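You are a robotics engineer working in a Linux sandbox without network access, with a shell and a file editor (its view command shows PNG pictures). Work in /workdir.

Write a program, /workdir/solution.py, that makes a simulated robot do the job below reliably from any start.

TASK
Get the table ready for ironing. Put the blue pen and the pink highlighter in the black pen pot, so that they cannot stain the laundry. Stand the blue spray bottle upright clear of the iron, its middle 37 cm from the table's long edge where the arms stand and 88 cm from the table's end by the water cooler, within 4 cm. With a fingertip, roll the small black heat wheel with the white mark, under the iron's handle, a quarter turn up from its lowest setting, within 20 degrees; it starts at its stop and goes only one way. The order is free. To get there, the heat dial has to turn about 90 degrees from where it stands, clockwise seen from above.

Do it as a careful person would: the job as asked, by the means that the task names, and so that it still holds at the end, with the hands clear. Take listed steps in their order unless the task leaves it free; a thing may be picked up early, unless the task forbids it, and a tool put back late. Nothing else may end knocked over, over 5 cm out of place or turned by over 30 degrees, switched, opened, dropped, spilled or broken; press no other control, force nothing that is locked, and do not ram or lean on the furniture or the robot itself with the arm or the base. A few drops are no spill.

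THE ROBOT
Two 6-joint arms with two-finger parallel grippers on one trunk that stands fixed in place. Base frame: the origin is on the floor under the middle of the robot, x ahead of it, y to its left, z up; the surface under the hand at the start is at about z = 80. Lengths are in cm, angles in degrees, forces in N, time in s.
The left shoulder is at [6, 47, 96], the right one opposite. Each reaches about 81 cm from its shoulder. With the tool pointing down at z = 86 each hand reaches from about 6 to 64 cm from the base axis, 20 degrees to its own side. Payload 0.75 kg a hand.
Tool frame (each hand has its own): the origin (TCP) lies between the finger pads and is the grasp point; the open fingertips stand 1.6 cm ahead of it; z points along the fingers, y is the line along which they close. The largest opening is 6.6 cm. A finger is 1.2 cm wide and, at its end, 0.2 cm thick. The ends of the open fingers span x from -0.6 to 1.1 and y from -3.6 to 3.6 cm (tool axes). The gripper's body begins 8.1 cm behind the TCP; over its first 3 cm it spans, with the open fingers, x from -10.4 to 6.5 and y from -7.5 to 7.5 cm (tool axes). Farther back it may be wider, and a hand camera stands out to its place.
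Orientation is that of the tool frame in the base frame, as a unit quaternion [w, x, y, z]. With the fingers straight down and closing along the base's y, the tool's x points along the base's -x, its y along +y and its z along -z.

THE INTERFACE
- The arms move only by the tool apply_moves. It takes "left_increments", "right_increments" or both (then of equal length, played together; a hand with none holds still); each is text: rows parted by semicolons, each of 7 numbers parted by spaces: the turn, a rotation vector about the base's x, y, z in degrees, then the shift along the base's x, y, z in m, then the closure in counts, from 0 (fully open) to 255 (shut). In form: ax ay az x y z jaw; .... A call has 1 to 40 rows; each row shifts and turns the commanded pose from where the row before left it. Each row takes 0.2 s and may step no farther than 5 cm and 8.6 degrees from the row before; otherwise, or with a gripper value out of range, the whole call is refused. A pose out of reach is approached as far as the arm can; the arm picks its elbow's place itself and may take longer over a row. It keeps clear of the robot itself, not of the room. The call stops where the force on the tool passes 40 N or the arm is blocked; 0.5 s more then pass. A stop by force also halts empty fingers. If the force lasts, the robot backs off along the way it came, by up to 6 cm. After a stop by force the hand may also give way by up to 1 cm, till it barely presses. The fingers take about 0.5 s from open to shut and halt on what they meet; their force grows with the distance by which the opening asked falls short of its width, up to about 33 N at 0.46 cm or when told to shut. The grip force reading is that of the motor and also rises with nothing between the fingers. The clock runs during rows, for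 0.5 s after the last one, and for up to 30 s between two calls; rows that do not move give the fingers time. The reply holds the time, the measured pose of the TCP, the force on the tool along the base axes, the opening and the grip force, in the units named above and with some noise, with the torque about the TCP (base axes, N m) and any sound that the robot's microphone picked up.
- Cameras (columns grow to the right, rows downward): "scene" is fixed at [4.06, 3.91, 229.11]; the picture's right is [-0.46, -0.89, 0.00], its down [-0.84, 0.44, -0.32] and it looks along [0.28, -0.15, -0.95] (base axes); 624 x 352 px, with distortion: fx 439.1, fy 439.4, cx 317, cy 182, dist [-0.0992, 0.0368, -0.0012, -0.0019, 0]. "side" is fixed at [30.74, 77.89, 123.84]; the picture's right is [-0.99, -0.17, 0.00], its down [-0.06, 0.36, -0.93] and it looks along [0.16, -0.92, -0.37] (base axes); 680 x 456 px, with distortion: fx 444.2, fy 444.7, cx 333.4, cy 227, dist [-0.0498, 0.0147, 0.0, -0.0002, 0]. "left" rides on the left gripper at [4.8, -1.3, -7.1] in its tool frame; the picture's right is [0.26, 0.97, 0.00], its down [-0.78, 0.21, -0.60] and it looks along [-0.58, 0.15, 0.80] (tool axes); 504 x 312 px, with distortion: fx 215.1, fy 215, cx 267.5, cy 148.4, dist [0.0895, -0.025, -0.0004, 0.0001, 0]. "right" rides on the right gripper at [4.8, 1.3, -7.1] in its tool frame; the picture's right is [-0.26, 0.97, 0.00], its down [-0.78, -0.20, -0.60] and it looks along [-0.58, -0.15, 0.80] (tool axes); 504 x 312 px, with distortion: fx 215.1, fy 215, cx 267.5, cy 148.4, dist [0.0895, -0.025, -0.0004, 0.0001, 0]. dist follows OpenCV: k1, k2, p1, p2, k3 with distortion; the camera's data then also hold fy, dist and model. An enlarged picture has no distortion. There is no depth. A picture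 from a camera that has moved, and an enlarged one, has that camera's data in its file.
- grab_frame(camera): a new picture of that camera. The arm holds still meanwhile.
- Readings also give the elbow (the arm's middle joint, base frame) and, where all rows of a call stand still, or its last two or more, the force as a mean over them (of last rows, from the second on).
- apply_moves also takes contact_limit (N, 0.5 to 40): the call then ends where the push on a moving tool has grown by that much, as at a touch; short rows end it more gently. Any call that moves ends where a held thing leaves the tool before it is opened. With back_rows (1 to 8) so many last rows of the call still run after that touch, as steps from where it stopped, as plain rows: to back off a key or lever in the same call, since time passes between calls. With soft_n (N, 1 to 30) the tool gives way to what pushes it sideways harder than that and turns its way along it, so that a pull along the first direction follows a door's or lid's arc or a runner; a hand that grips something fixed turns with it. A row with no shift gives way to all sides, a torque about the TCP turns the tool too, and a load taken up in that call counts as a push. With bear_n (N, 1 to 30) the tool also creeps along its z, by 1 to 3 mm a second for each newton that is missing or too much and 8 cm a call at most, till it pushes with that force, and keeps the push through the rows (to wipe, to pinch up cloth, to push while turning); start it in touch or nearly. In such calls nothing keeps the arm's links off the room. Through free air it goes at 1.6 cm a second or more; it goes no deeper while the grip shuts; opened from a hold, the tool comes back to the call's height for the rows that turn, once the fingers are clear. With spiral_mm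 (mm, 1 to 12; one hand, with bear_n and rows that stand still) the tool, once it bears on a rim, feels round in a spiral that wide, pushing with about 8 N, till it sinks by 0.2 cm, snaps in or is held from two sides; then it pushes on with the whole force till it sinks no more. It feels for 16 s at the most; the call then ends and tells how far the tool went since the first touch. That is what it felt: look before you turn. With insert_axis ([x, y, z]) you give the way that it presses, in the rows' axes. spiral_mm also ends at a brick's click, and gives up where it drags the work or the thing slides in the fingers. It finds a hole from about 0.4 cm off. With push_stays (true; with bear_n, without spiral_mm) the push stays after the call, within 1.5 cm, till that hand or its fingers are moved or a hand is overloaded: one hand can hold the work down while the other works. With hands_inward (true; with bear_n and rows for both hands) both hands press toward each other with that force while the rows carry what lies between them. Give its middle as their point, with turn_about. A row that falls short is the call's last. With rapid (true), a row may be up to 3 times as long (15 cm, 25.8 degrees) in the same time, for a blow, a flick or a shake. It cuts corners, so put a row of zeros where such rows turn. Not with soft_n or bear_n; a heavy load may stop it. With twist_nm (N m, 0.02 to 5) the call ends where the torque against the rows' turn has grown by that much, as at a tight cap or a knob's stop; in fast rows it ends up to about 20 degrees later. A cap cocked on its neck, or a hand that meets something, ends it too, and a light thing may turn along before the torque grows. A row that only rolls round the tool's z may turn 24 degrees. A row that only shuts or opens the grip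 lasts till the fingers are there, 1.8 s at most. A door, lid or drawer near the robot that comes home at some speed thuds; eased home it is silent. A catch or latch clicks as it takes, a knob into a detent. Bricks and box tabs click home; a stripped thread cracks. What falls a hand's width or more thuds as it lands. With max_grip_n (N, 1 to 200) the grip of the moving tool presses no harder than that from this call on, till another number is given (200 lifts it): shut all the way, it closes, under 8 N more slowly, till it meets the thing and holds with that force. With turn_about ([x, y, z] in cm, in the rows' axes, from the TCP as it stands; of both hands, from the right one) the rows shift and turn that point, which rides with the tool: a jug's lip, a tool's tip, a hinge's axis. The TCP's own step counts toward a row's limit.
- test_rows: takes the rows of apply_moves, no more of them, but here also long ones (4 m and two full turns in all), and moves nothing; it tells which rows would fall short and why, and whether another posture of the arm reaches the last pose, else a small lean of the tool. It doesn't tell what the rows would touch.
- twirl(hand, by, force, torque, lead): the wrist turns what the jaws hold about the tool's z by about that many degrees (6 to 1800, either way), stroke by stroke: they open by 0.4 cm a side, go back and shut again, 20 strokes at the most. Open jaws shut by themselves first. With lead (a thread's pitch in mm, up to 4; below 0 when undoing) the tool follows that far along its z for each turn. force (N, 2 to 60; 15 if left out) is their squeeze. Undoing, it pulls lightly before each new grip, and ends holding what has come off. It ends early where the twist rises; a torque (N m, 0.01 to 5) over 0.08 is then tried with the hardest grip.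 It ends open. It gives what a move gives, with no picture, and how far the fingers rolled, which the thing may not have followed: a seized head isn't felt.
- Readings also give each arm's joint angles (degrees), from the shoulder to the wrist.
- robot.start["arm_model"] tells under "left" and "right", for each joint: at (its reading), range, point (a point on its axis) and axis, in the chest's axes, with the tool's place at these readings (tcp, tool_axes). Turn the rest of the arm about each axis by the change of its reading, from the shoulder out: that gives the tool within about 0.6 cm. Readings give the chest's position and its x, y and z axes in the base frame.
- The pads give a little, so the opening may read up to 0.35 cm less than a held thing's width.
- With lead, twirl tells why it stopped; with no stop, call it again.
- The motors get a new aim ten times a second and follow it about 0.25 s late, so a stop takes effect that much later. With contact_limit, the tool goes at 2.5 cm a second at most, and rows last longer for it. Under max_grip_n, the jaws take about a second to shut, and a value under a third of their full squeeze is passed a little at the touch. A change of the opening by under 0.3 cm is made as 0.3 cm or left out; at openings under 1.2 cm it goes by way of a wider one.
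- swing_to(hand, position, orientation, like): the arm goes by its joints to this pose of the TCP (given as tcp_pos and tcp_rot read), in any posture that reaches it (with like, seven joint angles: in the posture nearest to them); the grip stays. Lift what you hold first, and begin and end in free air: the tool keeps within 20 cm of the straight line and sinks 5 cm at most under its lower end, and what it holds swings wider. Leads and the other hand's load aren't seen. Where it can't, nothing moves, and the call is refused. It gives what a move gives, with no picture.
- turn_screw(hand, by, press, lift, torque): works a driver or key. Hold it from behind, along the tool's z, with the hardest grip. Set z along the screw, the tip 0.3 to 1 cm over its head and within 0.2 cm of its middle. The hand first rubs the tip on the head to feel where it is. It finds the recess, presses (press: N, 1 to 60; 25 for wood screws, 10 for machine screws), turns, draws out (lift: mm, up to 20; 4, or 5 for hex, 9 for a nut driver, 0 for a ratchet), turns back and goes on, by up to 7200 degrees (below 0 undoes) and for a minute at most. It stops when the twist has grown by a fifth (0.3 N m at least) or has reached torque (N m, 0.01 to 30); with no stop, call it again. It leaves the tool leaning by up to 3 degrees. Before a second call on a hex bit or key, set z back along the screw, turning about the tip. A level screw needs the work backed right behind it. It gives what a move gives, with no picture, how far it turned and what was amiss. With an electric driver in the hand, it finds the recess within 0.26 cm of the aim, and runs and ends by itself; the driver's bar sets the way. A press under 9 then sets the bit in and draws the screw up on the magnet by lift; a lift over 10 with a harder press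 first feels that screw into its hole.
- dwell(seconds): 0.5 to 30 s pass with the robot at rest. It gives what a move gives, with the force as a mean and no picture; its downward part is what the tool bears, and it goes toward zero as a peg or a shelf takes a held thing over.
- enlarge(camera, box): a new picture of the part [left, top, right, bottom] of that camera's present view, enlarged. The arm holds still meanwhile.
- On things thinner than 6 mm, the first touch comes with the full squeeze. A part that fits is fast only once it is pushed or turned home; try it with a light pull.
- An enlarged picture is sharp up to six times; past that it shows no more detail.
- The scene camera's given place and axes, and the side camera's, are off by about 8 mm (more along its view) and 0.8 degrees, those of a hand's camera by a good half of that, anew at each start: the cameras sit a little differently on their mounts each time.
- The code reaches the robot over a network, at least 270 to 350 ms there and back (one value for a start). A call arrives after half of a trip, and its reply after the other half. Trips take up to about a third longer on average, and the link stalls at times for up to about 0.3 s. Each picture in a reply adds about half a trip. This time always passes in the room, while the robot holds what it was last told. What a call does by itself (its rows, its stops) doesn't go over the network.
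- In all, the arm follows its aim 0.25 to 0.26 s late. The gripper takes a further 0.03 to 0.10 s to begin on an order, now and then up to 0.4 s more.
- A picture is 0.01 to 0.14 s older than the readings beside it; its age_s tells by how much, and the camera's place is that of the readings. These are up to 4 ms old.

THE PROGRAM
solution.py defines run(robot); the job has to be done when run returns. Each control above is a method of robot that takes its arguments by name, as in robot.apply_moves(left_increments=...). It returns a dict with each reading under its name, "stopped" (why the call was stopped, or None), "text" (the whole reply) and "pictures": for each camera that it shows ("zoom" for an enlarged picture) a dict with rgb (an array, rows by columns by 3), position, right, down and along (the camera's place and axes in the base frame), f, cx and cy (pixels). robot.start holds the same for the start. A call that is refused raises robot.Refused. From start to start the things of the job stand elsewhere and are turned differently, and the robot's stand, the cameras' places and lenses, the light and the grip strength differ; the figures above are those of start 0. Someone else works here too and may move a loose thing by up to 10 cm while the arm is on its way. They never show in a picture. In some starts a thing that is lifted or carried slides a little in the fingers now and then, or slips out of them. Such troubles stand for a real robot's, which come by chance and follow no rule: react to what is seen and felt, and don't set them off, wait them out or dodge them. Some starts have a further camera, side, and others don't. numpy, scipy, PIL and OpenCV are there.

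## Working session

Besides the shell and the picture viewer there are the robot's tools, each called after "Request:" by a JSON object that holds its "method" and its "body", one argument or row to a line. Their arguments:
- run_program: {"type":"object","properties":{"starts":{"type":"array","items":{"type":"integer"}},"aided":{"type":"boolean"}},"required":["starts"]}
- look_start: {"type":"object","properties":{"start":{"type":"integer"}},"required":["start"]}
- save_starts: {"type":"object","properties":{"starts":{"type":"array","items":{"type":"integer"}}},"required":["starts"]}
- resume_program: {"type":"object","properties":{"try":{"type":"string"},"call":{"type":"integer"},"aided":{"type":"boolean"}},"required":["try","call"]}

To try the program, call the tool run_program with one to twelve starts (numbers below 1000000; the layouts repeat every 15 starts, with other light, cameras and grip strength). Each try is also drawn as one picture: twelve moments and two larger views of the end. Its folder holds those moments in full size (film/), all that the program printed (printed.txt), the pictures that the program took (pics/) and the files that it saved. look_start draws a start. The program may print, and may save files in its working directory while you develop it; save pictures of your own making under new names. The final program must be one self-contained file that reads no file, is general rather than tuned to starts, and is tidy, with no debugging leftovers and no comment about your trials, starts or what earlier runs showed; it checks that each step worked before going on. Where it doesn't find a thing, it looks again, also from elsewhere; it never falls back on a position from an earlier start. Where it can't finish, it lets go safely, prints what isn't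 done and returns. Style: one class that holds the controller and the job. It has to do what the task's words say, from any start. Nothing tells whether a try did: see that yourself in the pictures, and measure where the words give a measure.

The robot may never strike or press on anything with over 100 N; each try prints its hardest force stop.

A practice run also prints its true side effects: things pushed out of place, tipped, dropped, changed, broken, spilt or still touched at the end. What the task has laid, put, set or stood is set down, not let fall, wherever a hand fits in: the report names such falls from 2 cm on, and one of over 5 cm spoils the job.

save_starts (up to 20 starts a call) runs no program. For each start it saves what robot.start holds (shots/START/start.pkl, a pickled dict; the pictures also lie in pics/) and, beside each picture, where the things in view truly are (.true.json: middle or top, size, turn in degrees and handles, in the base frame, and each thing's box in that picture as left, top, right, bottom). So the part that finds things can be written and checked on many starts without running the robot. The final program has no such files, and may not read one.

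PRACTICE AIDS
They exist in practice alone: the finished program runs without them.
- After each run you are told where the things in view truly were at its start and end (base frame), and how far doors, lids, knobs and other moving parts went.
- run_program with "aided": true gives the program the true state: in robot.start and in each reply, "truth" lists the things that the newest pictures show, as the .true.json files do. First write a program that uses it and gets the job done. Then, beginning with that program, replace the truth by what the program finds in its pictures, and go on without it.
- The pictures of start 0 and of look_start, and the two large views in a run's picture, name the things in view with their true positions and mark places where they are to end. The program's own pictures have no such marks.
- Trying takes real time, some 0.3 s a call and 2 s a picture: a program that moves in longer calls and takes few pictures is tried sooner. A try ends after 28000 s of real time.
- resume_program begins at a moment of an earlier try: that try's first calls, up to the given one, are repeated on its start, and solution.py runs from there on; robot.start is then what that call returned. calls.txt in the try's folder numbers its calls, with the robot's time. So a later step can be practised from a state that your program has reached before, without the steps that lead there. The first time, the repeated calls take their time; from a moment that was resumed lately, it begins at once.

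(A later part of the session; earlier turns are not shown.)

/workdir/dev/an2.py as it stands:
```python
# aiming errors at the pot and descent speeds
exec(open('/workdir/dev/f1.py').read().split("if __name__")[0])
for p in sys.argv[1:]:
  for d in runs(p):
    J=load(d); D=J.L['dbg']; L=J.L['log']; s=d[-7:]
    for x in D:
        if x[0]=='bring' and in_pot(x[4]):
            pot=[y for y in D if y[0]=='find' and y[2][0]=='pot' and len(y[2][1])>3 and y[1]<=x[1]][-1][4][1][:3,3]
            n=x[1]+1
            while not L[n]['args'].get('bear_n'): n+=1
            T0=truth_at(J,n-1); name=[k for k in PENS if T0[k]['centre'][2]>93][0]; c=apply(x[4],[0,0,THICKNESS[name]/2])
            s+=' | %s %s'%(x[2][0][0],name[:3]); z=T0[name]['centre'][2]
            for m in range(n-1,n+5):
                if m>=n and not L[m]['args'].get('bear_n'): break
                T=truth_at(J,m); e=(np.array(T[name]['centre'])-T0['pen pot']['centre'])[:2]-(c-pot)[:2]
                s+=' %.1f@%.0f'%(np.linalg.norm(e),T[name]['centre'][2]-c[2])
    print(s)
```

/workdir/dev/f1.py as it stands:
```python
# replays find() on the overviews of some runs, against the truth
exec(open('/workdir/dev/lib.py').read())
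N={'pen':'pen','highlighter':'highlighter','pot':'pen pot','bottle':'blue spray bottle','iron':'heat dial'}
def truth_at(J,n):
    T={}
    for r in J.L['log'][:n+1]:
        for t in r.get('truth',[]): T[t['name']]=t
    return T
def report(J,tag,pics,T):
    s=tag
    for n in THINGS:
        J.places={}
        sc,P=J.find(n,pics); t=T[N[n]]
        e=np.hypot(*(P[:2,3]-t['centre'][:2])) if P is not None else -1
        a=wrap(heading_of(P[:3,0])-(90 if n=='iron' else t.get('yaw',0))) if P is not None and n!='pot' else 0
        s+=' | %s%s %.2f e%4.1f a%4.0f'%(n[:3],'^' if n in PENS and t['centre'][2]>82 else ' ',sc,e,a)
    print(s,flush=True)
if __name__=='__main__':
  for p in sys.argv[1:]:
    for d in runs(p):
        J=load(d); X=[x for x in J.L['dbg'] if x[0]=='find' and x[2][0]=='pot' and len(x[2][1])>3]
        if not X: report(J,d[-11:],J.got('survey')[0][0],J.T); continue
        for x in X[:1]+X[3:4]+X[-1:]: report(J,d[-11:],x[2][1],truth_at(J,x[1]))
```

Request:
{"method": "run_program", "body": {
  "starts": [26,23,34,35,36,37,38,39,40,41,42,43],
  "aided": true
}}

```text
start 26: the program ran to its end; ended at 435 s after 224 calls; force stops 0; side effects: none; picture: runs/024_start26/film.png
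truly, at the start (base frame, cm): heat dial middle [69.0, -26.0, 86.3], turned to 0.0 degrees (shut 0.0, open 210.0); pen middle [44.6, 19.0, 80.5], turned -6.0 degrees; pen pot middle [48.6, 9.2, 84.9], turned 148.0 degrees; highlighter middle [34.0, -20.4, 80.8], turned 111.0 degrees; blue spray bottle middle [51.0, -10.0, 86.9], turned -90.0 degrees; packing table top [84.0, 12.0, 80.0], turned -90.0 degrees; trigger middle [51.0, -6.5, 94.3], turned to -0.0 degrees (shut 0.0, open 20.0); spray head middle [51.0, -8.9, 89.5], turned -90.0 degrees; strip of tape middle [36.5, -84.8, 80.0], turned -90.0 degrees; strip of tape middle [42.5, -84.8, 80.0], turned -90.0 degrees; strip of tape middle [48.5, -84.8, 80.0], turned -90.0 degrees
truly, at the end (base frame, cm): heat dial middle [69.0, -26.0, 86.3], turned to 91.0 degrees (shut 0.0, open 210.0); pen middle [49.0, 8.7, 86.2], turned 143.0 degrees; pen pot middle [48.6, 9.0, 84.9], turned 147.0 degrees; highlighter middle [50.3, 9.7, 86.5], turned 11.0 degrees; blue spray bottle middle [61.6, 22.1, 86.9], turned -46.0 degrees; packing table top [84.0, 12.0, 80.0], turned -90.0 degrees; strip of tape middle [36.5, -84.8, 80.0], turned -90.0 degrees; strip of tape middle [42.5, -84.8, 80.0], turned -90.0 degrees; strip of tape middle [48.5, -84.8, 80.0], turned -90.0 degrees
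truly, parts that move: heat dial turns from 0 (shut) to 210 (open) degrees: 0 at the start, 0 to 91 on the way, 91 at the end; trigger turns from 0 (shut) to 20 (open) degrees: -0 at the start, -0 to -0 on the way, -0 at the end
The table is ready for ironing.

start 23: the program ran to its end; ended at 473 s after 241 calls; force stops 0; side effects: none; picture: runs/024_start23/film.png
truly, at the start (base frame, cm): heat dial middle [69.0, -21.0, 86.3], turned to 0.0 degrees (shut 0.0, open 210.0); pen middle [49.9, 32.4, 80.5], turned -43.0 degrees; pen pot middle [40.9, 12.8, 84.9], turned -137.0 degrees; highlighter middle [42.5, -32.4, 80.8], turned -176.0 degrees; blue spray bottle middle [51.0, -5.0, 86.9], turned -90.0 degrees; packing table top [84.0, 17.0, 80.0], turned -90.0 degrees; trigger middle [51.0, -1.5, 94.3], turned to -0.0 degrees (shut 0.0, open 20.0); spray head middle [51.0, -3.9, 89.5], turned -90.0 degrees; strip of tape middle [36.5, -79.8, 80.0], turned -90.0 degrees; strip of tape middle [42.5, -79.8, 80.0], turned -90.0 degrees; strip of tape middle [48.5, -79.8, 80.0], turned -90.0 degrees
truly, at the end (base frame, cm): heat dial middle [69.0, -21.0, 86.3], turned to 84.9 degrees (shut 0.0, open 210.0); pen middle [40.2, 10.3, 87.4], turned 76.0 degrees; pen pot middle [40.9, 12.8, 84.9], turned -137.0 degrees; highlighter middle [42.1, 13.8, 86.4], turned -115.0 degrees; blue spray bottle middle [60.7, 28.2, 86.9], turned 1.0 degrees; packing table top [84.0, 17.0, 80.0], turned -90.0 degrees; strip of tape middle [36.5, -79.8, 80.0], turned -90.0 degrees; strip of tape middle [42.5, -79.8, 80.0], turned -90.0 degrees; strip of tape middle [48.5, -79.8, 80.0], turned -90.0 degrees
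truly, parts that move: heat dial turns from 0 (shut) to 210 (open) degrees: 0 at the start, 0 to 84.9 on the way, 84.9 at the end; trigger turns from 0 (shut) to 20 (open) degrees: -0 at the start, -0 to -0 on the way, -0 at the end
Setback: the pen slipped out of the fingers
The table is ready for ironing.

start 34: the program ran to its end; ended at 537 s after 247 calls; force stops 0; side effects: none; picture: runs/024_start34/film.png
truly, at the start (base frame, cm): heat dial middle [69.0, -21.0, 86.3], turned to 0.0 degrees (shut 0.0, open 210.0); pen middle [33.5, 23.2, 80.5], turned 123.0 degrees; pen pot middle [43.5, 7.8, 84.9], turned 118.0 degrees; highlighter middle [36.4, -15.0, 80.8], turned 23.0 degrees; blue spray bottle middle [51.0, -5.0, 86.9], turned -90.0 degrees; packing table top [84.0, 17.0, 80.0], turned -90.0 degrees; strip of tape middle [36.5, -79.8, 80.0], turned -90.0 degrees; trigger middle [51.0, -1.5, 94.3], turned to -0.0 degrees (shut 0.0, open 20.0); strip of tape middle [42.5, -79.8, 80.0], turned -90.0 degrees; spray head middle [51.0, -3.9, 89.5], turned -90.0 degrees; strip of tape middle [48.5, -79.8, 80.0], turned -90.0 degrees
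truly, at the end (base frame, cm): heat dial middle [69.0, -21.0, 86.3], turned to 95.0 degrees (shut 0.0, open 210.0); pen middle [44.1, 7.9, 86.3], turned -3.0 degrees; pen pot middle [43.5, 7.7, 84.9], turned 120.0 degrees; highlighter middle [43.5, 9.8, 86.5], turned -92.0 degrees; blue spray bottle middle [61.0, 27.5, 86.9], turned -51.0 degrees; packing table top [84.0, 17.0, 80.0], turned -90.0 degrees; strip of tape middle [36.5, -79.8, 80.0], turned -90.0 degrees; strip of tape middle [42.5, -79.8, 80.0], turned -90.0 degrees; strip of tape middle [48.5, -79.8, 80.0], turned -90.0 degrees
truly, parts that move: heat dial turns from 0 (shut) to 210 (open) degrees: 0 at the start, 0 to 95 on the way, 95 at the end; trigger turns from 0 (shut) to 20 (open) degrees: -0 at the start, -0 to -0 on the way, -0 at the end
Setback: something has been moved
Setback: the highlighter slipped out of the fingers
The table is ready for ironing.

start 35: the program ran to its end; ended at 512 s after 259 calls; force stops 0; side effects: none; picture: runs/024_start35/film.png
truly, at the start (base frame, cm): heat dial middle [74.0, -26.0, 86.3], turned to 0.0 degrees (shut 0.0, open 210.0); pen middle [37.7, 16.8, 80.5], turned 21.0 degrees; pen pot middle [48.1, 4.1, 84.9], turned -78.0 degrees; highlighter middle [40.7, -25.3, 80.8], turned 51.0 degrees; blue spray bottle middle [56.0, -10.0, 86.9], turned -90.0 degrees; packing table top [89.0, 12.0, 80.0], turned -90.0 degrees; strip of tape middle [41.5, -84.8, 80.0], turned -90.0 degrees; strip of tape middle [47.5, -84.8, 80.0], turned -90.0 degrees; trigger middle [56.0, -6.5, 94.3], turned to -0.0 degrees (shut 0.0, open 20.0); spray head middle [56.0, -8.9, 89.5], turned -90.0 degrees; strip of tape middle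 [53.5, -84.8, 80.0], turned -90.0 degrees
truly, at the end (base frame, cm): heat dial middle [74.0, -26.0, 86.3], turned to 90.2 degrees (shut 0.0, open 210.0); pen middle [48.3, 3.8, 86.2], turned 130.0 degrees; pen pot middle [48.0, 4.1, 84.9], turned -78.0 degrees; highlighter middle [49.3, 5.0, 86.4], turned 48.0 degrees; blue spray bottle middle [66.0, 22.0, 86.9], turned -24.0 degrees; packing table top [89.0, 12.0, 80.0], turned -90.0 degrees; strip of tape middle [41.5, -84.8, 80.0], turned -90.0 degrees; strip of tape middle [47.5, -84.8, 80.0], turned -90.0 degrees
truly, parts that move: heat dial turns from 0 (shut) to 210 (open) degrees: 0 at the start, 0 to 90.6 on the way, 90.2 at the end; trigger turns from 0 (shut) to 20 (open) degrees: -0 at the start, -0 to -0 on the way, -0 at the end
Setback: something has been moved
The table is ready for ironing.

start 36: the program ran to its end; ended at 426 s after 219 calls; force stops 0; side effects: none; picture: runs/024_start36/film.png
truly, at the start (base frame, cm): heat dial middle [74.0, -21.0, 86.3], turned to 0.0 degrees (shut 0.0, open 210.0); pen middle [42.1, 24.8, 80.5], turned -168.0 degrees; pen pot middle [42.8, 14.1, 84.9], turned 65.0 degrees; highlighter middle [41.6, -9.4, 80.8], turned 13.0 degrees; blue spray bottle middle [56.0, -5.0, 86.9], turned -90.0 degrees; packing table top [89.0, 17.0, 80.0], turned -90.0 degrees; strip of tape middle [41.5, -79.8, 80.0], turned -90.0 degrees; strip of tape middle [47.5, -79.8, 80.0], turned -90.0 degrees; trigger middle [56.0, -1.5, 94.3], turned to -0.0 degrees (shut 0.0, open 20.0); spray head middle [56.0, -3.9, 89.5], turned -90.0 degrees; strip of tape middle [53.5, -79.8, 80.0], turned -90.0 degrees
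truly, at the end (base frame, cm): heat dial middle [74.0, -21.0, 86.3], turned to 88.5 degrees (shut 0.0, open 210.0); pen middle [43.1, 13.7, 86.4], turned -26.0 degrees; pen pot middle [42.7, 14.1, 84.9], turned 65.0 degrees; highlighter middle [43.7, 15.3, 86.4], turned -135.0 degrees; blue spray bottle middle [66.2, 27.7, 86.9], turned -38.0 degrees; packing table top [89.0, 17.0, 80.0], turned -90.0 degrees; strip of tape middle [41.5, -79.8, 80.0], turned -90.0 degrees; strip of tape middle [47.5, -79.8, 80.0], turned -90.0 degrees
truly, parts that move: heat dial turns from 0 (shut) to 210 (open) degrees: 0 at the start, 0 to 88.5 on the way, 88.5 at the end; trigger turns from 0 (shut) to 20 (open) degrees: -0 at the start, -0 to -0 on the way, -0 at the end
The table is ready for ironing.

start 37: the program ran to its end; ended at 521 s after 266 calls; force stops 0; side effects: none; picture: runs/024_start37/film.png
truly, at the start (base frame, cm): heat dial middle [69.0, -31.0, 86.3], turned to 0.0 degrees (shut 0.0, open 210.0); pen middle [37.8, 14.4, 80.5], turned -5.0 degrees; pen pot middle [44.2, -3.4, 84.9], turned -83.0 degrees; highlighter middle [53.3, -31.8, 80.8], turned 97.0 degrees; blue spray bottle middle [51.0, -15.0, 86.9], turned -90.0 degrees; packing table top [84.0, 7.0, 80.0], turned -90.0 degrees; spray head middle [51.0, -13.9, 89.5], turned -90.0 degrees; black iron middle [69.0, -33.3, 87.0], turned 90.0 degrees
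truly, at the end (base frame, cm): heat dial middle [69.0, -31.0, 86.3], turned to 87.8 degrees (shut 0.0, open 210.0); pen middle [44.3, -3.6, 86.2], turned 42.0 degrees; pen pot middle [44.7, -3.3, 84.9], turned -84.0 degrees; highlighter middle [42.7, -3.4, 86.5], turned -165.0 degrees; blue spray bottle middle [61.0, 17.0, 86.9], turned -24.0 degrees; packing table top [84.0, 7.0, 80.0], turned -90.0 degrees; strip of tape middle [36.5, -89.8, 80.0], turned -90.0 degrees; strip of tape middle [42.5, -89.8, 80.0], turned -90.0 degrees
truly, parts that move: heat dial turns from 0 (shut) to 210 (open) degrees: 0 at the start, 0 to 87.8 on the way, 87.8 at the end; trigger turns from 0 (shut) to 20 (open) degrees: -0 at the start, -0 to -0 on the way, -0 at the end
The table is ready for ironing.

start 38: the program ran to its end; ended at 544 s after 269 calls; force stops 0; side effects: none; picture: runs/024_start38/film.png
truly, at the start (base frame, cm): heat dial middle [69.0, -21.0, 86.3], turned to 0.0 degrees (shut 0.0, open 210.0); pen middle [49.9, 32.4, 80.5], turned -43.0 degrees; pen pot middle [40.9, 12.8, 84.9], turned -137.0 degrees; highlighter middle [42.5, -32.4, 80.8], turned -176.0 degrees; blue spray bottle middle [51.0, -5.0, 86.9], turned -90.0 degrees; packing table top [84.0, 17.0, 80.0], turned -90.0 degrees; strip of tape middle [36.5, -79.8, 80.0], turned -90.0 degrees; strip of tape middle [42.5, -79.8, 80.0], turned -90.0 degrees; trigger middle [51.0, -1.5, 94.3], turned to -0.0 degrees (shut 0.0, open 20.0); spray head middle [51.0, -3.9, 89.5], turned -90.0 degrees; strip of tape middle [48.5, -79.8, 80.0], turned -90.0 degrees
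truly, at the end (base frame, cm): heat dial middle [69.0, -21.0, 86.3], turned to 85.5 degrees (shut 0.0, open 210.0); pen middle [40.2, 12.4, 86.3], turned 86.0 degrees; pen pot middle [40.9, 12.8, 84.9], turned -137.0 degrees; highlighter middle [41.5, 13.3, 86.1], turned -86.0 degrees; blue spray bottle middle [60.8, 27.3, 86.9], turned -50.0 degrees; packing table top [84.0, 17.0, 80.0], turned -90.0 degrees; strip of tape middle [36.5, -79.8, 80.0], turned -90.0 degrees; strip of tape middle [42.5, -79.8, 80.0], turned -90.0 degrees; strip of tape middle [48.5, -79.8, 80.0], turned -90.0 degrees
truly, parts that move: heat dial turns from 0 (shut) to 210 (open) degrees: 0 at the start, 0 to 85.5 on the way, 85.5 at the end; trigger turns from 0 (shut) to 20 (open) degrees: -0 at the start, -0 to -0 on the way, -0 at the end
Setback: something has been moved
The table is ready for ironing.

start 39: the program ran to its end; ended at 453 s after 219 calls; force stops 0; side effects: none; picture: runs/024_start39/film.png
truly, at the start (base frame, cm): heat dial middle [74.0, -21.0, 86.3], turned to 0.0 degrees (shut 0.0, open 210.0); pen middle [47.2, 36.9, 80.5], turned 42.0 degrees; pen pot middle [46.6, 2.4, 84.9], turned 5.0 degrees; highlighter middle [41.7, -26.9, 80.8], turned -30.0 degrees; blue spray bottle middle [56.0, -5.0, 86.9], turned -90.0 degrees; packing table top [89.0, 17.0, 80.0], turned -90.0 degrees; strip of tape middle [41.5, -79.8, 80.0], turned -90.0 degrees; strip of tape middle [47.5, -79.8, 80.0], turned -90.0 degrees; trigger middle [56.0, -1.5, 94.3], turned to -0.0 degrees (shut 0.0, open 20.0); spray head middle [56.0, -3.9, 89.5], turned -90.0 degrees; strip of tape middle [53.5, -79.8, 80.0], turned -90.0 degrees
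truly, at the end (base frame, cm): heat dial middle [74.0, -21.0, 86.3], turned to 87.1 degrees (shut 0.0, open 210.0); pen middle [46.4, 1.7, 86.3], turned -61.0 degrees; pen pot middle [46.6, 2.4, 84.9], turned 6.0 degrees; highlighter middle [48.0, 3.3, 86.4], turned 38.0 degrees; blue spray bottle middle [65.5, 26.4, 86.9], turned -5.0 degrees; packing table top [89.0, 17.0, 80.0], turned -90.0 degrees; strip of tape middle [41.5, -79.8, 80.0], turned -90.0 degrees; strip of tape middle [47.5, -79.8, 80.0], turned -90.0 degrees
truly, parts that move: heat dial turns from 0 (shut) to 210 (open) degrees: 0 at the start, 0 to 87.1 on the way, 87.1 at the end; trigger turns from 0 (shut) to 20 (open) degrees: -0 at the start, -0 to -0 on the way, -0 at the end
Setback: something has been moved
The table is ready for ironing.

start 40: the program ran to its end; ended at 403 s after 205 calls; force stops 0; side effects: none; picture: runs/024_start40/film.png
truly, at the start (base frame, cm): heat dial middle [69.0, -16.0, 86.3], turned to 0.0 degrees (shut 0.0, open 210.0); pen middle [41.4, 21.9, 80.5], turned -171.0 degrees; pen pot middle [40.6, 5.6, 84.9], turned 172.0 degrees; highlighter middle [41.1, -22.3, 80.8], turned 35.0 degrees; blue spray bottle middle [51.0, 0.0, 86.9], turned -90.0 degrees; packing table top [84.0, 22.0, 80.0], turned -90.0 degrees; strip of tape middle [36.5, -74.8, 80.0], turned -90.0 degrees; strip of tape middle [42.5, -74.8, 80.0], turned -90.0 degrees; trigger middle [51.0, 3.5, 94.3], turned to -0.0 degrees (shut 0.0, open 20.0); spray head middle [51.0, 1.1, 89.5], turned -90.0 degrees; strip of tape middle [48.5, -74.8, 80.0], turned -90.0 degrees
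truly, at the end (base frame, cm): heat dial middle [69.0, -16.0, 86.3], turned to 83.5 degrees (shut 0.0, open 210.0); pen middle [40.1, 4.2, 86.5], turned -42.0 degrees; pen pot middle [40.6, 5.6, 84.9], turned 172.0 degrees; highlighter middle [40.9, 5.8, 85.9], turned 82.0 degrees; blue spray bottle middle [61.3, 32.1, 86.9], turned -12.0 degrees; packing table top [84.0, 22.0, 80.0], turned -90.0 degrees; strip of tape middle [36.5, -74.8, 80.0], turned -90.0 degrees; strip of tape middle [42.5, -74.8, 80.0], turned -90.0 degrees; strip of tape middle [48.5, -74.8, 80.0], turned -90.0 degrees
truly, parts that move: heat dial turns from 0 (shut) to 210 (open) degrees: 0 at the start, 0 to 83.5 on the way, 83.5 at the end; trigger turns from 0 (shut) to 20 (open) degrees: -0 at the start, -0 to -0 on the way, -0 at the end
The table is ready for ironing.

start 41: the program ran to its end; ended at 423 s after 203 calls; force stops 0; side effects: none; picture: runs/024_start41/film.png
truly, at the start (base frame, cm): heat dial middle [69.0, -26.0, 86.3], turned to 0.0 degrees (shut 0.0, open 210.0); pen middle [44.6, 19.0, 80.5], turned -6.0 degrees; pen pot middle [48.6, 9.2, 84.9], turned 148.0 degrees; highlighter middle [34.0, -20.4, 80.8], turned 111.0 degrees; blue spray bottle middle [51.0, -10.0, 86.9], turned -90.0 degrees; packing table top [84.0, 12.0, 80.0], turned -90.0 degrees; strip of tape middle [36.5, -84.8, 80.0], turned -90.0 degrees; strip of tape middle [42.5, -84.8, 80.0], turned -90.0 degrees; trigger middle [51.0, -6.5, 94.3], turned to -0.0 degrees (shut 0.0, open 20.0); spray head middle [51.0, -8.9, 89.5], turned -90.0 degrees; strip of tape middle [48.5, -84.8, 80.0], turned -90.0 degrees
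truly, at the end (base frame, cm): heat dial middle [69.0, -26.0, 86.3], turned to 83.0 degrees (shut 0.0, open 210.0); pen middle [49.0, 8.6, 86.2], turned 121.0 degrees; pen pot middle [48.6, 9.0, 84.9], turned 146.0 degrees; highlighter middle [50.5, 9.8, 86.5], turned 36.0 degrees; blue spray bottle middle [61.1, 21.8, 86.9], turned -51.0 degrees; packing table top [84.0, 12.0, 80.0], turned -90.0 degrees; strip of tape middle [36.5, -84.8, 80.0], turned -90.0 degrees; strip of tape middle [42.5, -84.8, 80.0], turned -90.0 degrees; strip of tape middle [48.5, -84.8, 80.0], turned -90.0 degrees
truly, parts that move: heat dial turns from 0 (shut) to 210 (open) degrees: 0 at the start, 0 to 83 on the way, 83 at the end; trigger turns from 0 (shut) to 20 (open) degrees: -0 at the start, -0 to -0 on the way, -0 at the end
The table is ready for ironing.

start 42: the program ran to its end; ended at 478 s after 247 calls; force stops 0; side effects: none; picture: runs/024_start42/film.png
truly, at the start (base frame, cm): heat dial middle [69.0, -16.0, 86.3], turned to 0.0 degrees (shut 0.0, open 210.0); pen middle [43.8, 39.8, 80.5], turned -98.0 degrees; pen pot middle [43.7, 17.8, 84.9], turned -73.0 degrees; highlighter middle [35.6, -17.6, 80.8], turned 159.0 degrees; blue spray bottle middle [51.0, 0.0, 86.9], turned -90.0 degrees; packing table top [84.0, 22.0, 80.0], turned -90.0 degrees; trigger middle [51.0, 3.5, 94.3], turned to -0.0 degrees (shut 0.0, open 20.0); spray head middle [51.0, 1.1, 89.5], turned -90.0 degrees; strip of tape middle [36.5, -74.8, 80.0], turned -90.0 degrees; strip of tape middle [42.5, -74.8, 80.0], turned -90.0 degrees; strip of tape middle [48.5, -74.8, 80.0], turned -90.0 degrees; creased handkerchief middle [65.8, -56.3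, 80.1], its own corners [[51.8, -43.6, 80.1], [52.7, -68.4, 80.2], [78.2, -68.1, 80.1], [77.3, -43.2, 80.1]], 100% lying open
truly, at the end (base frame, cm): heat dial middle [69.0, -16.0, 86.3], turned to 82.6 degrees (shut 0.0, open 210.0); pen middle [44.4, 18.6, 86.4], turned 163.0 degrees; pen pot middle [43.7, 17.8, 84.9], turned -73.0 degrees; highlighter middle [45.1, 16.9, 86.4], turned -17.0 degrees; blue spray bottle middle [60.8, 32.0, 86.9], turned -15.0 degrees; packing table top [84.0, 22.0, 80.0], turned -90.0 degrees; strip of tape middle [36.5, -74.8, 80.0], turned -90.0 degrees; strip of tape middle [42.5, -74.8, 80.0], turned -90.0 degrees; strip of tape middle [48.5, -74.8, 80.0], turned -90.0 degrees
truly, parts that move: heat dial turns from 0 (shut) to 210 (open) degrees: 0 at the start, 0 to 82.6 on the way, 82.6 at the end; trigger turns from 0 (shut) to 20 (open) degrees: -0 at the start, -0 to -0 on the way, -0 at the end
Setback: something has been moved
The table is ready for ironing.

start 43: the program ran to its end; ended at 469 s after 234 calls; force stops 0; side effects: none; picture: runs/024_start43/film.png
truly, at the start (base frame, cm): heat dial middle [74.0, -21.0, 86.3], turned to 0.0 degrees (shut 0.0, open 210.0); pen middle [49.8, 29.6, 80.5], turned 44.0 degrees; pen pot middle [45.0, 10.2, 84.9], turned -14.0 degrees; highlighter middle [46.6, -14.7, 80.8], turned -153.0 degrees; blue spray bottle middle [56.0, -5.0, 86.9], turned -90.0 degrees; packing table top [89.0, 17.0, 80.0], turned -90.0 degrees; strip of tape middle [41.5, -79.8, 80.0], turned -90.0 degrees; strip of tape middle [47.5, -79.8, 80.0], turned -90.0 degrees; trigger middle [56.0, -1.5, 94.3], turned to -0.0 degrees (shut 0.0, open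 20.0); spray head middle [56.0, -3.9, 89.5], turned -90.0 degrees; strip of tape middle [53.5, -79.8, 80.0], turned -90.0 degrees
truly, at the end (base frame, cm): heat dial middle [74.0, -21.0, 86.3], turned to 88.2 degrees (shut 0.0, open 210.0); pen middle [45.0, 9.6, 86.3], turned 59.0 degrees; pen pot middle [45.1, 10.1, 84.9], turned -16.0 degrees; highlighter middle [43.5, 9.6, 86.4], turned -175.0 degrees; blue spray bottle middle [66.2, 26.8, 86.9], turned -50.0 degrees; packing table top [89.0, 17.0, 80.0], turned -90.0 degrees; strip of tape middle [41.5, -79.8, 80.0], turned -90.0 degrees; strip of tape middle [47.5, -79.8, 80.0], turned -90.0 degrees
truly, parts that move: heat dial turns from 0 (shut) to 210 (open) degrees: 0 at the start, 0 to 88.2 on the way, 88.2 at the end; trigger turns from 0 (shut) to 20 (open) degrees: -0 at the start, -0 to -0 on the way, -0 at the end
Setback: something has been moved
The table is ready for ironing.
```

```bash
cd /workdir; python dev/an.py 024; python dev/an2.py 024
```

```text
23 | off pen4.9 bot1.6 hig0.7 | wheel 46>59 16>26 | #66 Setback: the pen slipped out of the fingers
26 | off bot1.9 hig0.5 pen0.7 | wheel 46>49 32>41 | #65 bottle 0.4 (confirm left bottle); #78 bottle 0.3 (lower left <59.72)
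34 | off bot0.7 hig6.5 pen0.4 | wheel 46>51 30>44 | #70 bottle 0.4 (lower left <60.10); #84 highlighter 8.5 (confirm right highligh); #86 Setback: something has been moved; #109 Setback: the highlighter slipped out of the fingers
35 | off bot0.4 hig0.3 pen0.6 | wheel 46>53 25>38 | HO:bot; #91 bottle 0.2 (confirm left bottle); #149 pen 5.4 tilt86 (confirm left pen); #152 Setback: something has been moved
36 | off bot0.7 hig0.5 pen0.5 | wheel 46>49 37>39 | #65 bottle 0.3 (confirm left bottle); #74 bottle 0.5 (lower left <64.77)
37 | off bot0.8 hig1.0 pen1.7 | wheel 46>44 43>42 | HO:bot; #100 bottle 0.4 (confirm left bottle); #190 pot 0.3 (lower left <46.45)
38 | off pen0.7 bot0.5 hig0.9 | wheel 46>31 46>38 19>15 | #101 bottle 0.2 (confirm left bottle); #128 highlighter 9.0 tilt36 (confirm right highligh); #130 Setback: something has been moved
39 | off bot0.2 hig0.6 pen1.1 | wheel 46>52 29>34 | #59 bottle 0.2 (confirm left bottle); #82 highlighter 6.4 tilt164 (confirm right highligh); #84 Setback: something has been moved
40 | off bot0.6 hig0.3 pen0.5 | wheel 46>55 24>29 | #63 bottle 0.2 (confirm left bottle)
41 | off bot1.0 hig1.1 pen0.6 | wheel 46>55 22>28 | #59 bottle 0.3 (confirm left bottle)
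42 | off bot0.3 hig0.4 pen0.4 | wheel 46>25 46>44 19>14 | HO:hig; #85 highlighter 8.1 tilt72 (confirm right highligh); #87 Setback: something has been moved
43 | off bot0.6 hig0.4 pen0.4 | wheel 46>39 46>48 | #65 bottle 0.6 (confirm left bottle); #75 bottle 0.3 (lower left <65.59); #91 highlighter 5.7 tilt37 (confirm right highligh); #93 Setback: something has been moved
start23 | l pen 1.0@12 1.0@8 1.1@5 0.4@-0 | r hig 0.6@13 0.5@8 0.5@6 0.8@-0
start26 | r hig 0.6@13 0.4@8 0.6@7 0.1@1 0.4@-0 | l pen 1.2@13 1.2@8 1.2@6 0.8@0
start34 | l pen 1.0@12 1.1@7 0.1@1 0.2@-0 | r hig 0.1@12 0.2@9 0.2@6 0.4@-0 0.4@-0
start35 | r hig 0.6@13 0.8@8 0.8@5 0.3@-0 | l pen 1.1@13 0.8@7 1.1@0 0.9@-0
start36 | r hig 0.5@13 0.6@8 0.7@6 0.4@1 0.3@-0 | l pen 1.3@13 1.3@7 0.3@1 0.2@-0
start37 | r hig 0.2@13 0.5@9 0.5@7 0.1@4 0.3@-0 | l pen 1.0@14 1.2@10 1.3@7 1.8@1 2.1@-0
start38 | l pen 0.7@13 0.5@8 0.7@5 0.3@-0 | r hig 0.8@13 0.5@7 0.8@1 0.5@1
start39 | r hig 0.9@12 0.6@6 0.2@-0 0.2@-0 | l pen 1.1@12 0.9@8 1.1@5 0.5@-0 0.5@-0
start40 | r hig 0.8@12 0.7@9 0.7@7 0.2@1 0.3@-0 | l pen 1.1@13 0.9@7 0.4@1 0.2@0
start41 | r hig 1.1@13 1.0@8 1.3@7 0.7@2 0.9@-0 | l pen 1.3@13 1.3@9 1.3@6 0.4@0
start42 | l hig 1.0@13 0.8@9 0.9@7 0.5@5 0.6@-0 | l pen 1.2@13 0.9@7 0.4@1 0.2@-0
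start43 | r hig 0.8@13 0.5@8 0.6@8 0.1@1 0.3@-0 | l pen 1.2@13 1.3@6 0.5@0 0.5@-0
```

```bash
cd /workdir; cat dev/ar.sh; dev/ar.sh 024 23 58 70; echo; dev/ar.sh 024 34 100 112
```

```text
#!/bin/bash
# ar.sh run start firstcall lastcall
grep -v "grab_frame\|enlarge\|^= find " /workdir/runs/$1_start$2/dbg.txt | sed 's/  */ /g; s/\[ /[/g; s/ \]/]/g; s/p-90.0 r-*180//; s/ F \[/ F[/; s/ tool \[[^]]*\]//' | cut -c1-170 | awk -v a=$3 -v b=$4 '/^ #[0-9]+/{n=substr($1,2)+0} n>=a && n<=b'
 #59 t124 l rows4 <46.88 35.57 84.82 h-45 p70.0 r-180> F[2 -1 6] w 6.59 0 q [11 16 115 19 35 128] 
> confirm left pen 
= disturbed [50.35 32.35 80.] None -> False 2.4s
= handfit pen 0.49 [-0.35 -0.07]
> lower left <46.89 35.71 81.62 h-45 p70.0 r180> 
 #63 t132 l rows16 <46.97 35.76 81.73 h-45 p69.8 r-180> F[0 -1 15] w 3.98 0 q [10 20 116 23 30 124] 
 #64 t134 l rows1 <46.96 35.76 81.73 h-45 p69.8 r-180> F[0 -1 6] w 3.98 0 q [10 20 116 23 30 124] 
 #65 t136 l rows7 <47.02 35.88 81.76 h-44 p69.8 r-180> F[-4 1 4] w 1.07 32 q [10 20 116 23 30 124] 
 * moved pen [49.9 32.4 80.5 -43. 0. 0.] -> [50. 32.5 80.5 -45. 4. 0.]
 #66 t139 l rows9 <46.32 35.93 86.83 h-49 p71.7 r176> F[0 -1 0] w 0.0 26 q [10 14 114 17 40 131] STOP nd): the held thing left the tool; the commanded p 
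 ~ in hand pen [48.9 32.8 80.6] off [-0.82 0.28 -4.82] yaw -45.0 tilt 36.0 exp 2
!! Setback: the pen slipped out of the fingers
> recover 
 #67 t141 l rows7 <46.31 35.92 86.83 h-49 p71.7 r176> F[0 0 -1] w 1.5 0 q [10 14 114 17 40 131] 
 #68 t144 l rows8 <46.13 35.83 92.81 h-53 p72.6 r172> F[0 -1 -8] w 1.5 0 q [10 8 108 14 53 136] 
> observe 
> travel left <28.13 62.52 112.00 h35 p90.0 r0> 
 #69 t148 l rows16 <28.98 62.63 112.68 h-125 p85.7 r-160> F[2 -1 -7] w 1.5 0 q [-35 -11 90 1 106 -2] 
> put_away pen 
= plan pen -> [left, <-4.82 0.00 1.62 h0 p70.0 r180>, False] 0.3s
> take left pen <-4.82 0.00 1.62 h0 p70.0 r180> 
> travel left <45.89 36.16 90.62 h-45 p70.0 r180> 

 #101 t240 r rows1 <40.11 -14.71 90.61 h21 p60.1 r-180> F[2 2 6] w 6.6 0 q [49 13 109 -24 34 -137] 
 #102 t242 r rows4 <40.29 -14.67 84.35 h21 p60.1 r180> F[1 3 7] w 6.6 0 q [48 20 113 -34 25 -126] 
> confirm right highlighter 
= disturbed [44.88 -13.06 80.] None -> False 2.5s
= handfit highlighter 0.48 [0. -0.]
> lower right <40.31 -14.81 81.56 h21 p60.0 r180> 
 #106 t250 r rows15 <40.31 -14.69 81.74 h22 p59.8 r-179> F[0 0 5] w 4.67 0 q [48 24 114 -40 21 -119] 
 #107 t251 r rows1 <40.31 -14.71 81.74 h22 p60.0 r-180> F[2 0 1] w 4.67 0 q [48 24 114 -40 21 -119] 
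 #108 t254 r rows7 <40.15 -14.72 81.76 h21 p60.2 r-180> F[0 -1 3] w 1.47 33 q [49 24 114 -40 22 -119] 
 #109 t256 r rows9 <39.96 -15.29 88.16 h19 p61.8 r178> F[0 -1 -11] w 0.48 0 q [48 16 111 -25 33 -136] 
 ~ in hand highlighter [42.8 -14.1 80.9] off [-1.81 -0.6 -6.2] yaw 22.0 tilt 0.0 exp 2
!! Setback: the highlighter slipped out of the fingers
> recover 
 #110 t260 r rows7 <39.90 -15.21 88.24 h20 p62.1 r178> F[-1 -2 -2] w 2.0 0 q [48 15 110 -24 33 -136] 
 #111 t262 r rows8 <40.15 -15.24 94.95 h19 p62.1 r177> F[0 1 -10] w 2.0 0 q [48 10 104 -19 44 -143] 
> observe 
> travel right <28.12 -62.49 112.00 h-35 p90.0 r-0> 
 #112 t272 r rows40 <34.42 -59.41 110.51 h-122 p85.0 r-120> F[2 1 -9] w 2.0 0 q [-21 -8 91 -4 100 -22] 
```

View /workdir/runs/024_start23/film.png

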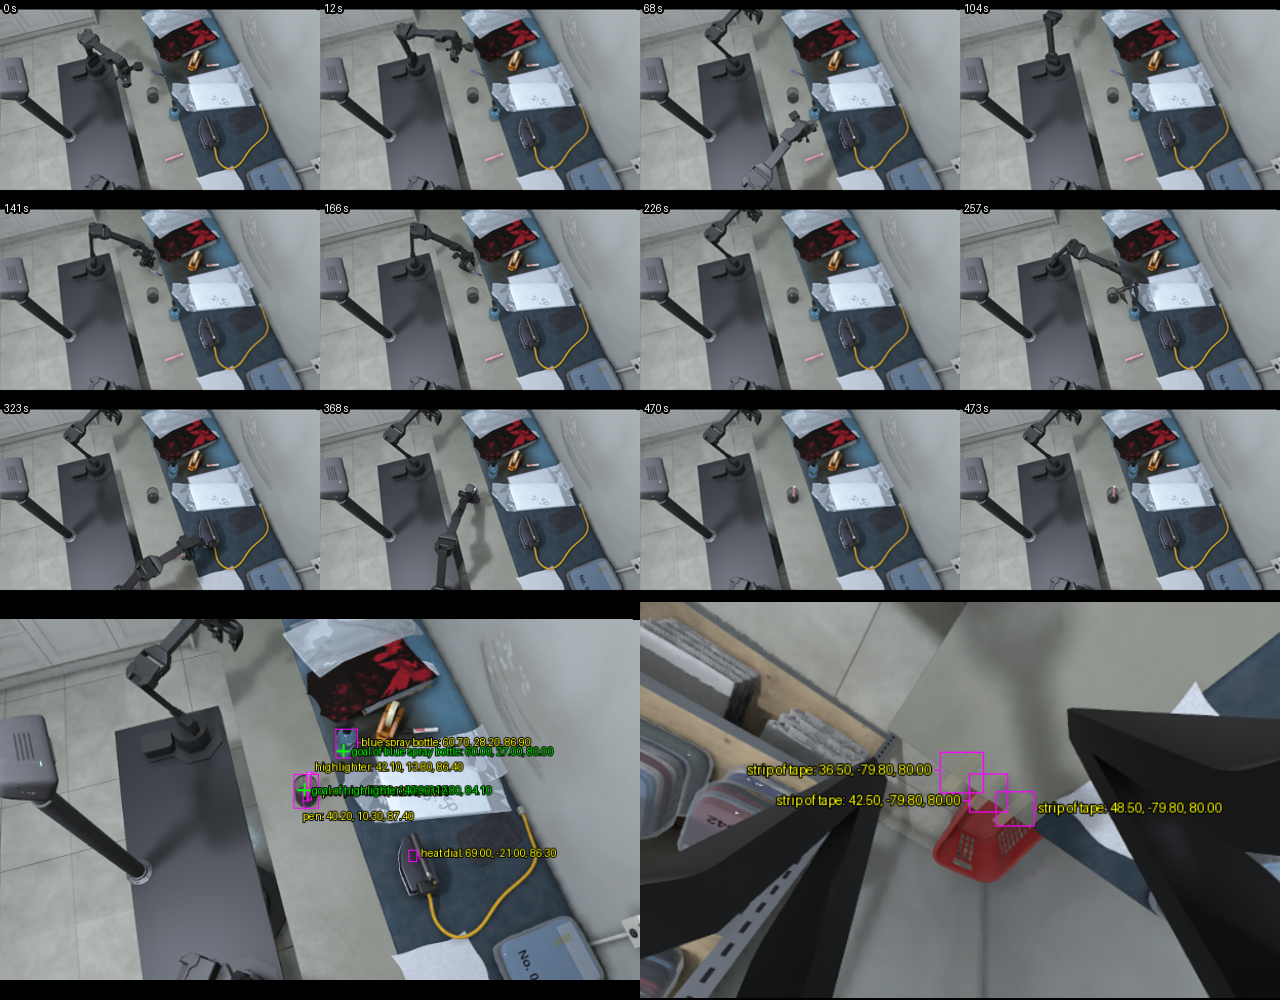

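```bash
cd /workdir; ls runs | sed 's/_start.*//' | uniq -c | tr '\n' ' '; echo; grep -H "slipped\|held thing left" runs/*/dbg.txt | sed 's/  */ /g' | cut -c1-150 | grep -v "^runs/00" | head -40; ls runs/024_start23
```

```text
      1 002       3 003       1 004       1 006      12 007       2 008       1 009       1 010       1 011       2 012       2 013       1 014       1 015       1 016       2 017       1 018       4 019       4 020      11 021      12 022      12 023      12 024 
runs/011_start3/dbg.txt: #158 t340 l rows9 <33.70 4.59 86.33 h85 p67.1 r-176> F [ 10 -17 1] w 0.0 26 q [ 61 52 47 -9 100 -40] STOP nd): the held thing
runs/011_start3/dbg.txt:!! Setback: the highlighter slipped out of the fingers
runs/019_start0/dbg.txt: #177 t436 r rows9 <44.37 -8.96 86.64 h95 p70.7 r-176> F [0 0 1] w 0.0 17 q [ 39 36 77 19 57 117] STOP and): the held thing le
runs/019_start0/dbg.txt:!! Setback: the highlighter slipped out of the fingers
runs/019_start2/dbg.txt: #92 t203 r rows9 <32.90 -16.98 85.48 h-104 p57.8 r179> F [-4 -4 0] w 0.0 23 q [ 54 38 78 -11 94 -18] STOP and): the held thin
runs/019_start2/dbg.txt:!! Setback: the highlighter slipped out of the fingers
runs/019_start2/dbg.txt: #535 t1134 r rows3 <34.37 -10.53 89.71 h-16 p59.4 r180> F [-3 -7 -2] w 0.0 23 q [ 64 23 96 -34 62 -79] STOP and): the held th
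runs/019_start2/dbg.txt:!! Setback: the highlighter slipped out of the fingers
runs/020_start2/dbg.txt: #130 t287 l rows9 <46.94 39.24 87.15 h-87 p70.2 r173> F [0 0 0] w 0.0 19 q [ 1 19 104 24 58 90] STOP nd): the held thing left
runs/020_start2/dbg.txt:!! Setback: the pen slipped out of the fingers
runs/021_start13/dbg.txt: #67 t140 l rows4 <56.49 -4.96 101.58 h-74 p14.8 r0> F [ 4 -3 1] w 0.0 25 q [ 36 48 50 79 37 -82] STOP nd): the held thing le
runs/021_start13/dbg.txt:!! Setback: the bottle slipped out of the fingers
runs/022_start13/dbg.txt: #101 t214 r rows9 <42.24 -17.16 88.05 h26 p72.2 r178> F [-4 -2 -2] w 0.0 26 q [ 41 19 102 -6 42 -160] STOP and): the held th
runs/022_start13/dbg.txt:!! Setback: the highlighter slipped out of the fingers
runs/022_start16/dbg.txt: #162 t353 l rows9 <36.41 20.60 87.57 h-79 p71.8 r174> F [1 1 0] w 0.0 26 q [ 35 11 116 19 41 128] STOP nd): the held thing l
runs/022_start16/dbg.txt:!! Setback: the pen slipped out of the fingers
runs/022_start29/dbg.txt: #156 t325 l rows9 <49.29 32.10 87.39 h-100 p70.4 r171> F [-3 1 -1] w 0.0 23 q [10 26 92 23 65 88] STOP nd): the held thing l
runs/022_start29/dbg.txt:!! Setback: the pen slipped out of the fingers
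runs/023_start23/dbg.txt: #149 t314 r rows22 <46.98 -19.76 95.21 h27 p60.4 r-124> F [ 0 1 -1] w 0.0 25 q [ 35 12 102 -6 40 -113] STOP and): the held t
runs/023_start23/dbg.txt:!! Setback: the highlighter slipped out of the fingers
runs/023_start26/dbg.txt: #159 t334 l rows9 <39.11 20.06 88.08 h-3 p72.1 r-174> F [-1 0 -1] w 0.0 25 q [ 45 14 110 -17 42 -132] STOP nd): the held thi
runs/023_start26/dbg.txt:!! Setback: the pen slipped out of the fingers
runs/024_start23/dbg.txt: #66 t139 l rows9 <46.32 35.93 86.83 h-49 p71.7 r176> F [ 0 -1 0] w 0.0 26 q [ 10 14 114 17 40 131] STOP nd): the held thing 
runs/024_start23/dbg.txt:!! Setback: the pen slipped out of the fingers
runs/024_start34/dbg.txt:!! Setback: the highlighter slipped out of the fingers
calls.txt
dbg.txt
film
film.png
log.pkl
pics
printed.txt
solution.py
```

```bash
cd /workdir; dev/ar.sh 021 13 62 72; echo; dev/ar.sh 023 23 146 152; python dev/an.py 021 | cut -c1-250; python dev/an.py 022 | cut -c1-250;  python dev/an.py 023 | cut -c1-250
```

```text
 #64 t133 l rows3 <56.30 -4.75 96.86 h-74 p15.2 r0> F[-18 15 4] w 6.6 0 q [36 50 55 88 36 -93] 
 #65 t136 l rows7 <56.31 -4.80 96.84 h-74 p15.1 r0> F[-16 13 3] w 1.86 33 q [36 51 55 88 36 -93] 
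 * moved bottle [56. -5. 86.9 -90. 0. 0.] -> [56.2 -5.1 86.9 -79. 0. 0.]
 #66 t138 l rows5 <56.63 -4.85 97.94 h-74 p17.2 r-1> F[-3 2 -8] w 1.86 33 q [36 51 52 80 36 -82] 
 ~ in hand bottle [56.2 -4.9 88.] off [-0.12 -0.29 -0.01] yaw -79.0 tilt 2.0 exp 2
 #67 t140 l rows4 <56.49 -4.96 101.58 h-74 p14.8 r0> F[4 -3 1] w 0.0 25 q [36 48 50 79 37 -82] STOP nd): the held thing left the tool; the commanded p 
 ~ in hand bottle [56.7 -5.9 86.9] off [0.15 -0.85 -4.74] yaw -72.0 tilt 0.0 exp 0
!! Setback: the bottle slipped out of the fingers
> recover 
 #68 t142 l rows7 <56.49 -4.96 101.60 h-73 p14.6 r0> F[-5 3 0] w 1.5 0 q [36 48 50 79 37 -81] 
 #69 t145 l rows8 <56.85 -5.03 107.45 h-73 p15.4 r-1> F[-10 6 -6] w 1.5 0 q [36 48 39 64 41 -62] 
> observe 
> travel left <28.11 62.50 112.00 h35 p90.0 r0> 
 #70 t150 l rows24 <28.44 62.95 114.75 h29 p88.6 r-4> F[10 6 8] w 1.5 0 q [-36 -15 89 2 105 2] 
> put_away bottle 
= plan bottle -> [left, <0.30 0.00 17.10 h180 p15.0 r0>, False] 1.9s
> take left bottle <0.30 0.00 17.10 h180 p15.0 r0> 
> travel left <54.07 2.70 99.43 h-72 p15.0 r-0> 

 #146 t307 r rows7 <42.98 -31.04 81.76 h0 p70.0 r180> F[-2 1 10] w 1.57 32 q [28 17 122 -21 27 -135] 
 * moved highlighter [47.2 -30.6 80.9 180. 0. 0.] -> [47.3 -30.8 80.9 -178. 1. 0.]
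 #147 t310 r rows9 <42.54 -31.37 88.10 h-3 p71.6 r177> F[-1 0 -10] w 1.57 32 q [28 8 119 -14 40 -143] 
 ~ in hand highlighter [46.9 -31.2 87.1] off [-0.29 0.2 0.04] yaw -179.0 tilt 1.0 exp 2
 #148 t311 r rows2 <43.10 -31.16 89.78 h-1 p70.2 r179> F[0 0 -9] w 1.57 31 q [28 7 117 -14 41 -144] 
 ~ in hand highlighter [47.5 -31. 88.9] off [-0.27 0.19 0.04] yaw -179.0 tilt 1.0 exp 0
> set_down right False 
> travel right <41.64 12.75 104.17 h72 p30.0 r0> 
 #149 t314 r rows22 <46.98 -19.76 95.21 h27 p60.4 r-124> F[0 1 -1] w 0.0 25 q [35 12 102 -6 40 -113] STOP and): the held thing left the tool; the commanded 
 ~ in hand highlighter [45.6 -18. 80.8] off [-5.77 3.32 -13.4] yaw 172.0 tilt 108.0 exp 2
!! Setback: the highlighter slipped out of the fingers
> recover 
 #150 t316 r rows7 <46.99 -19.78 95.20 h27 p60.4 r-124> F[3 3 2] w 1.5 0 q [35 12 102 -6 40 -113] 
 #151 t318 r rows8 <47.09 -19.82 100.98 h26 p61.5 r-125> F[2 -1 -8] w 1.5 0 q [35 9 93 -5 52 -115] 
> observe 
> travel right <28.11 -62.46 112.00 h-35 p90.0 r-0> 
 #152 t327 r rows38 <28.43 -62.44 113.20 h-174 p86.2 r-140> F[1 0 -8] w 1.5 0 q [-33 -13 91 -2 107 -1] 
= find_in_pot pen [pic:scene, pic:scene, pic:scene, pic:scene, pic:scene ..6] -> [1.66, <41.60 11.56 86.26 h108 p-35.3 r-0>] 0.1s
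> turn_wheel 
> travel right <55.37 -20.48 94.36 h-1 p32.0 r180> 
4 | off bot0.7 hig0.6 pen0.8 | wheel 46>52 38>42 | #65 bottle 0.2 (confirm left bottle)
5 | off bot0.7 hig0.3 pen0.7 | wheel 46>45 46>54 | HO:bot; #75 bottle 0.4 (lower right <39.37); #93 bottle 0.3 (confirm left bottle)
6 | off bot1.0 hig0.3 pen0.7 | wheel 46>42 46>49 | #59 bottle 0.4 (confirm left bottle); #68 bottle 0.3 (lower left <64.87); #73 Setback: the left hand does not get to its place
7 | off bot0.7 hig1.3 pen4.5 | wheel 46>47 42>42 | HO:bot; #184 pot 3.1 tilt32 (lower left <43.57); #185 pot 0.4 tilt36 (lower left <43.57); #186 pot 0.9 tilt27 (lower left <43.57); #190 pot 0.4 tilt25 (lower left <43.57); #191 pot 2.8 (lower left <4
8 | off pen0.6 bot0.6 hig0.9 | wheel 46>57 31>44 | #106 bottle 0.2 (confirm left bottle); #149 pot 0.8 (lower right <39.50)
9 | off bot0.6 hig0.5 pen0.7 | wheel 46>54 35>48 | 
10 | off bot0.5 hig0.6 pen0.6 | wheel 46>20 46>27 41>28 13>6 8>11 | 
11 | off bot2.3 hig0.8 pen0.9 | wheel 46>48 40>48 | #62 bottle 0.5 (confirm left bottle); #74 bottle 0.4 (lower left <59.80)
12 | off bot0.3 hig0.6 pen0.3 | wheel 46>51 36>52 | #73 bottle 0.3 (lower left <59.99); HO:hig
13 | off bot4.8 hig0.3 pen0.5 | wheel 46>25 46>29 36>35 | #65 bottle 0.2 (confirm left bottle); #67 Setback: the bottle slipped out of the fingers; #114 highlighter 5.5 tilt91 (confirm right highligh); #116 Setback: something has been moved
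14 | off bot0.4 hig0.3 pen1.3 | wheel 46>53 35>49 | #125 pen 5.1 tilt4 (confirm left pen); #126 pen 1.6 tilt54 (confirm left pen); #128 Setback: the pen is no longer where it was seen
6 | off bot0.9 hig0.6 | wheel 46>43 43>38 5>0 | #59 bottle 0.3 (confirm left bottle); #68 bottle 0.3 (lower left <64.76); #124 pen 6.9 tilt5 (confirm left pen); #125 pen 2.5 tilt54 (confirm left pen); #126 Setback: something has been moved; #134 Setb
7 | off bot0.7 hig1.2 pen0.7 | wheel 46>46 39>33 7>0 5>12 | HO:bot
8 | off pen0.5 bot0.6 hig0.9 | wheel 46>53 21>31 | #107 bottle 0.2 (confirm left bottle); #149 pot 0.9 (lower right <39.51)
13 | off bot0.5 hig6.2 pen0.6 | wheel 46>32 46>39 13>14 | #65 bottle 0.2 (confirm left bottle); #101 Setback: the highlighter slipped out of the fingers
15 | off bot0.9 hig1.5 pen1.2 | wheel 46>56 16>23 5>8 | HO:hig; #184 pot 0.4 (lower left <43.45)
16 | off bot0.3 hig0.8 pen5.7 | wheel 46>50 31>33 | HO:bot; #162 Setback: the pen slipped out of the fingers
17 | off bot0.4 hig0.5 pen0.9 | wheel 46>51 28>31 | 
18 | off bot0.8 hig0.7 pen0.7 | wheel 46>25 46>36 24>15 10>9 | #75 bottle 0.3 (lower left <60.43); HO:hig
19 | off bot0.6 hig0.5 pen0.8 | wheel 46>41 43>25 20>16 5>0 5>0 | 
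20 | off bot0.5 hig0.3 pen0.8 | wheel 46>34 46>53 | HO:bot; #65 bottle 0.2 (confirm right bottle)
22 | off bot0.9 hig1.1 pen0.8 | wheel 46>42 43>45 | HO:bot
29 | off bot0.7 hig0.5 pen5.7 | wheel 46>56 21>31 | #91 highlighter 5.6 (confirm right highligh); #92 highlighter 2.3 (confirm right highligh); #93 Setback: something has been moved; #156 Setback: the pen slipped out of the fingers; #198 pot 0.3 tilt
6 | off bot1.2 hig0.5 pen0.6 | wheel 46>50 28>32 | #59 bottle 0.5 (confirm left bottle); #68 bottle 0.5 (lower left <64.83)
21 | off bot0.8 hig0.6 pen0.8 | wheel 46>18 46>21 46>21 26>9 19>12 | #65 bottle 0.4 (confirm left bottle); #74 bottle 0.3 (lower left <64.90)
23 | off pen0.9 bot0.8 hig15.0 | wheel 46>58 20>33 | #121 highlighter 5.0 (confirm right highligh); #124 Setback: the highlighter is no longer where it was seen; #149 Setback: the highlighter slipped out of the fingers; #240 pot 0.9 (lower right <41.
24 | off bot0.5 hig0.6 pen0.9 | wheel 46>52 29>31 | #59 bottle 0.3 (confirm left bottle)
25 | off bot0.5 hig0.3 pen0.6 | wheel 46>16 46>20 46>16 35>17 19>12 | 
26 | off bot0.8 hig0.6 pen6.0 | wheel 46>53 29>33 | #65 bottle 0.3 (confirm left bottle); #75 bottle 0.3 (lower left <59.69); #122 Setback: no hand can bring the highlighter to its place; #129 Setback: no hand can bring the highlighter to its place; 
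27 | off bot0.3 hig0.3 pen0.6 | wheel 46>42 44>54 | #65 bottle 0.2 (confirm left bottle); HO:hig
28 | off bot0.4 hig0.6 pen0.8 | wheel 46>53 25>30 | #66 bottle 0.7 (confirm left bottle); #94 highlighter 5.6 tilt125 (confirm right highligh); #97 Setback: the highlighter is no longer where it was seen
30 | off bot0.9 hig0.8 pen0.5 | wheel 46>56 20>26 | HO:hig
31 | off bot0.3 hig0.3 pen0.9 | wheel 46>46 38>38 | HO:bot
32 | off bot0.3 hig0.4 pen0.9 | wheel 46>51 32>29 8>9 | #119 pen 8.8 tilt179 (confirm left pen); #121 Setback: something has been moved
33 | off bot0.8 hig0.9 pen1.4 | wheel 46>51 32>39 | HO:hig
```

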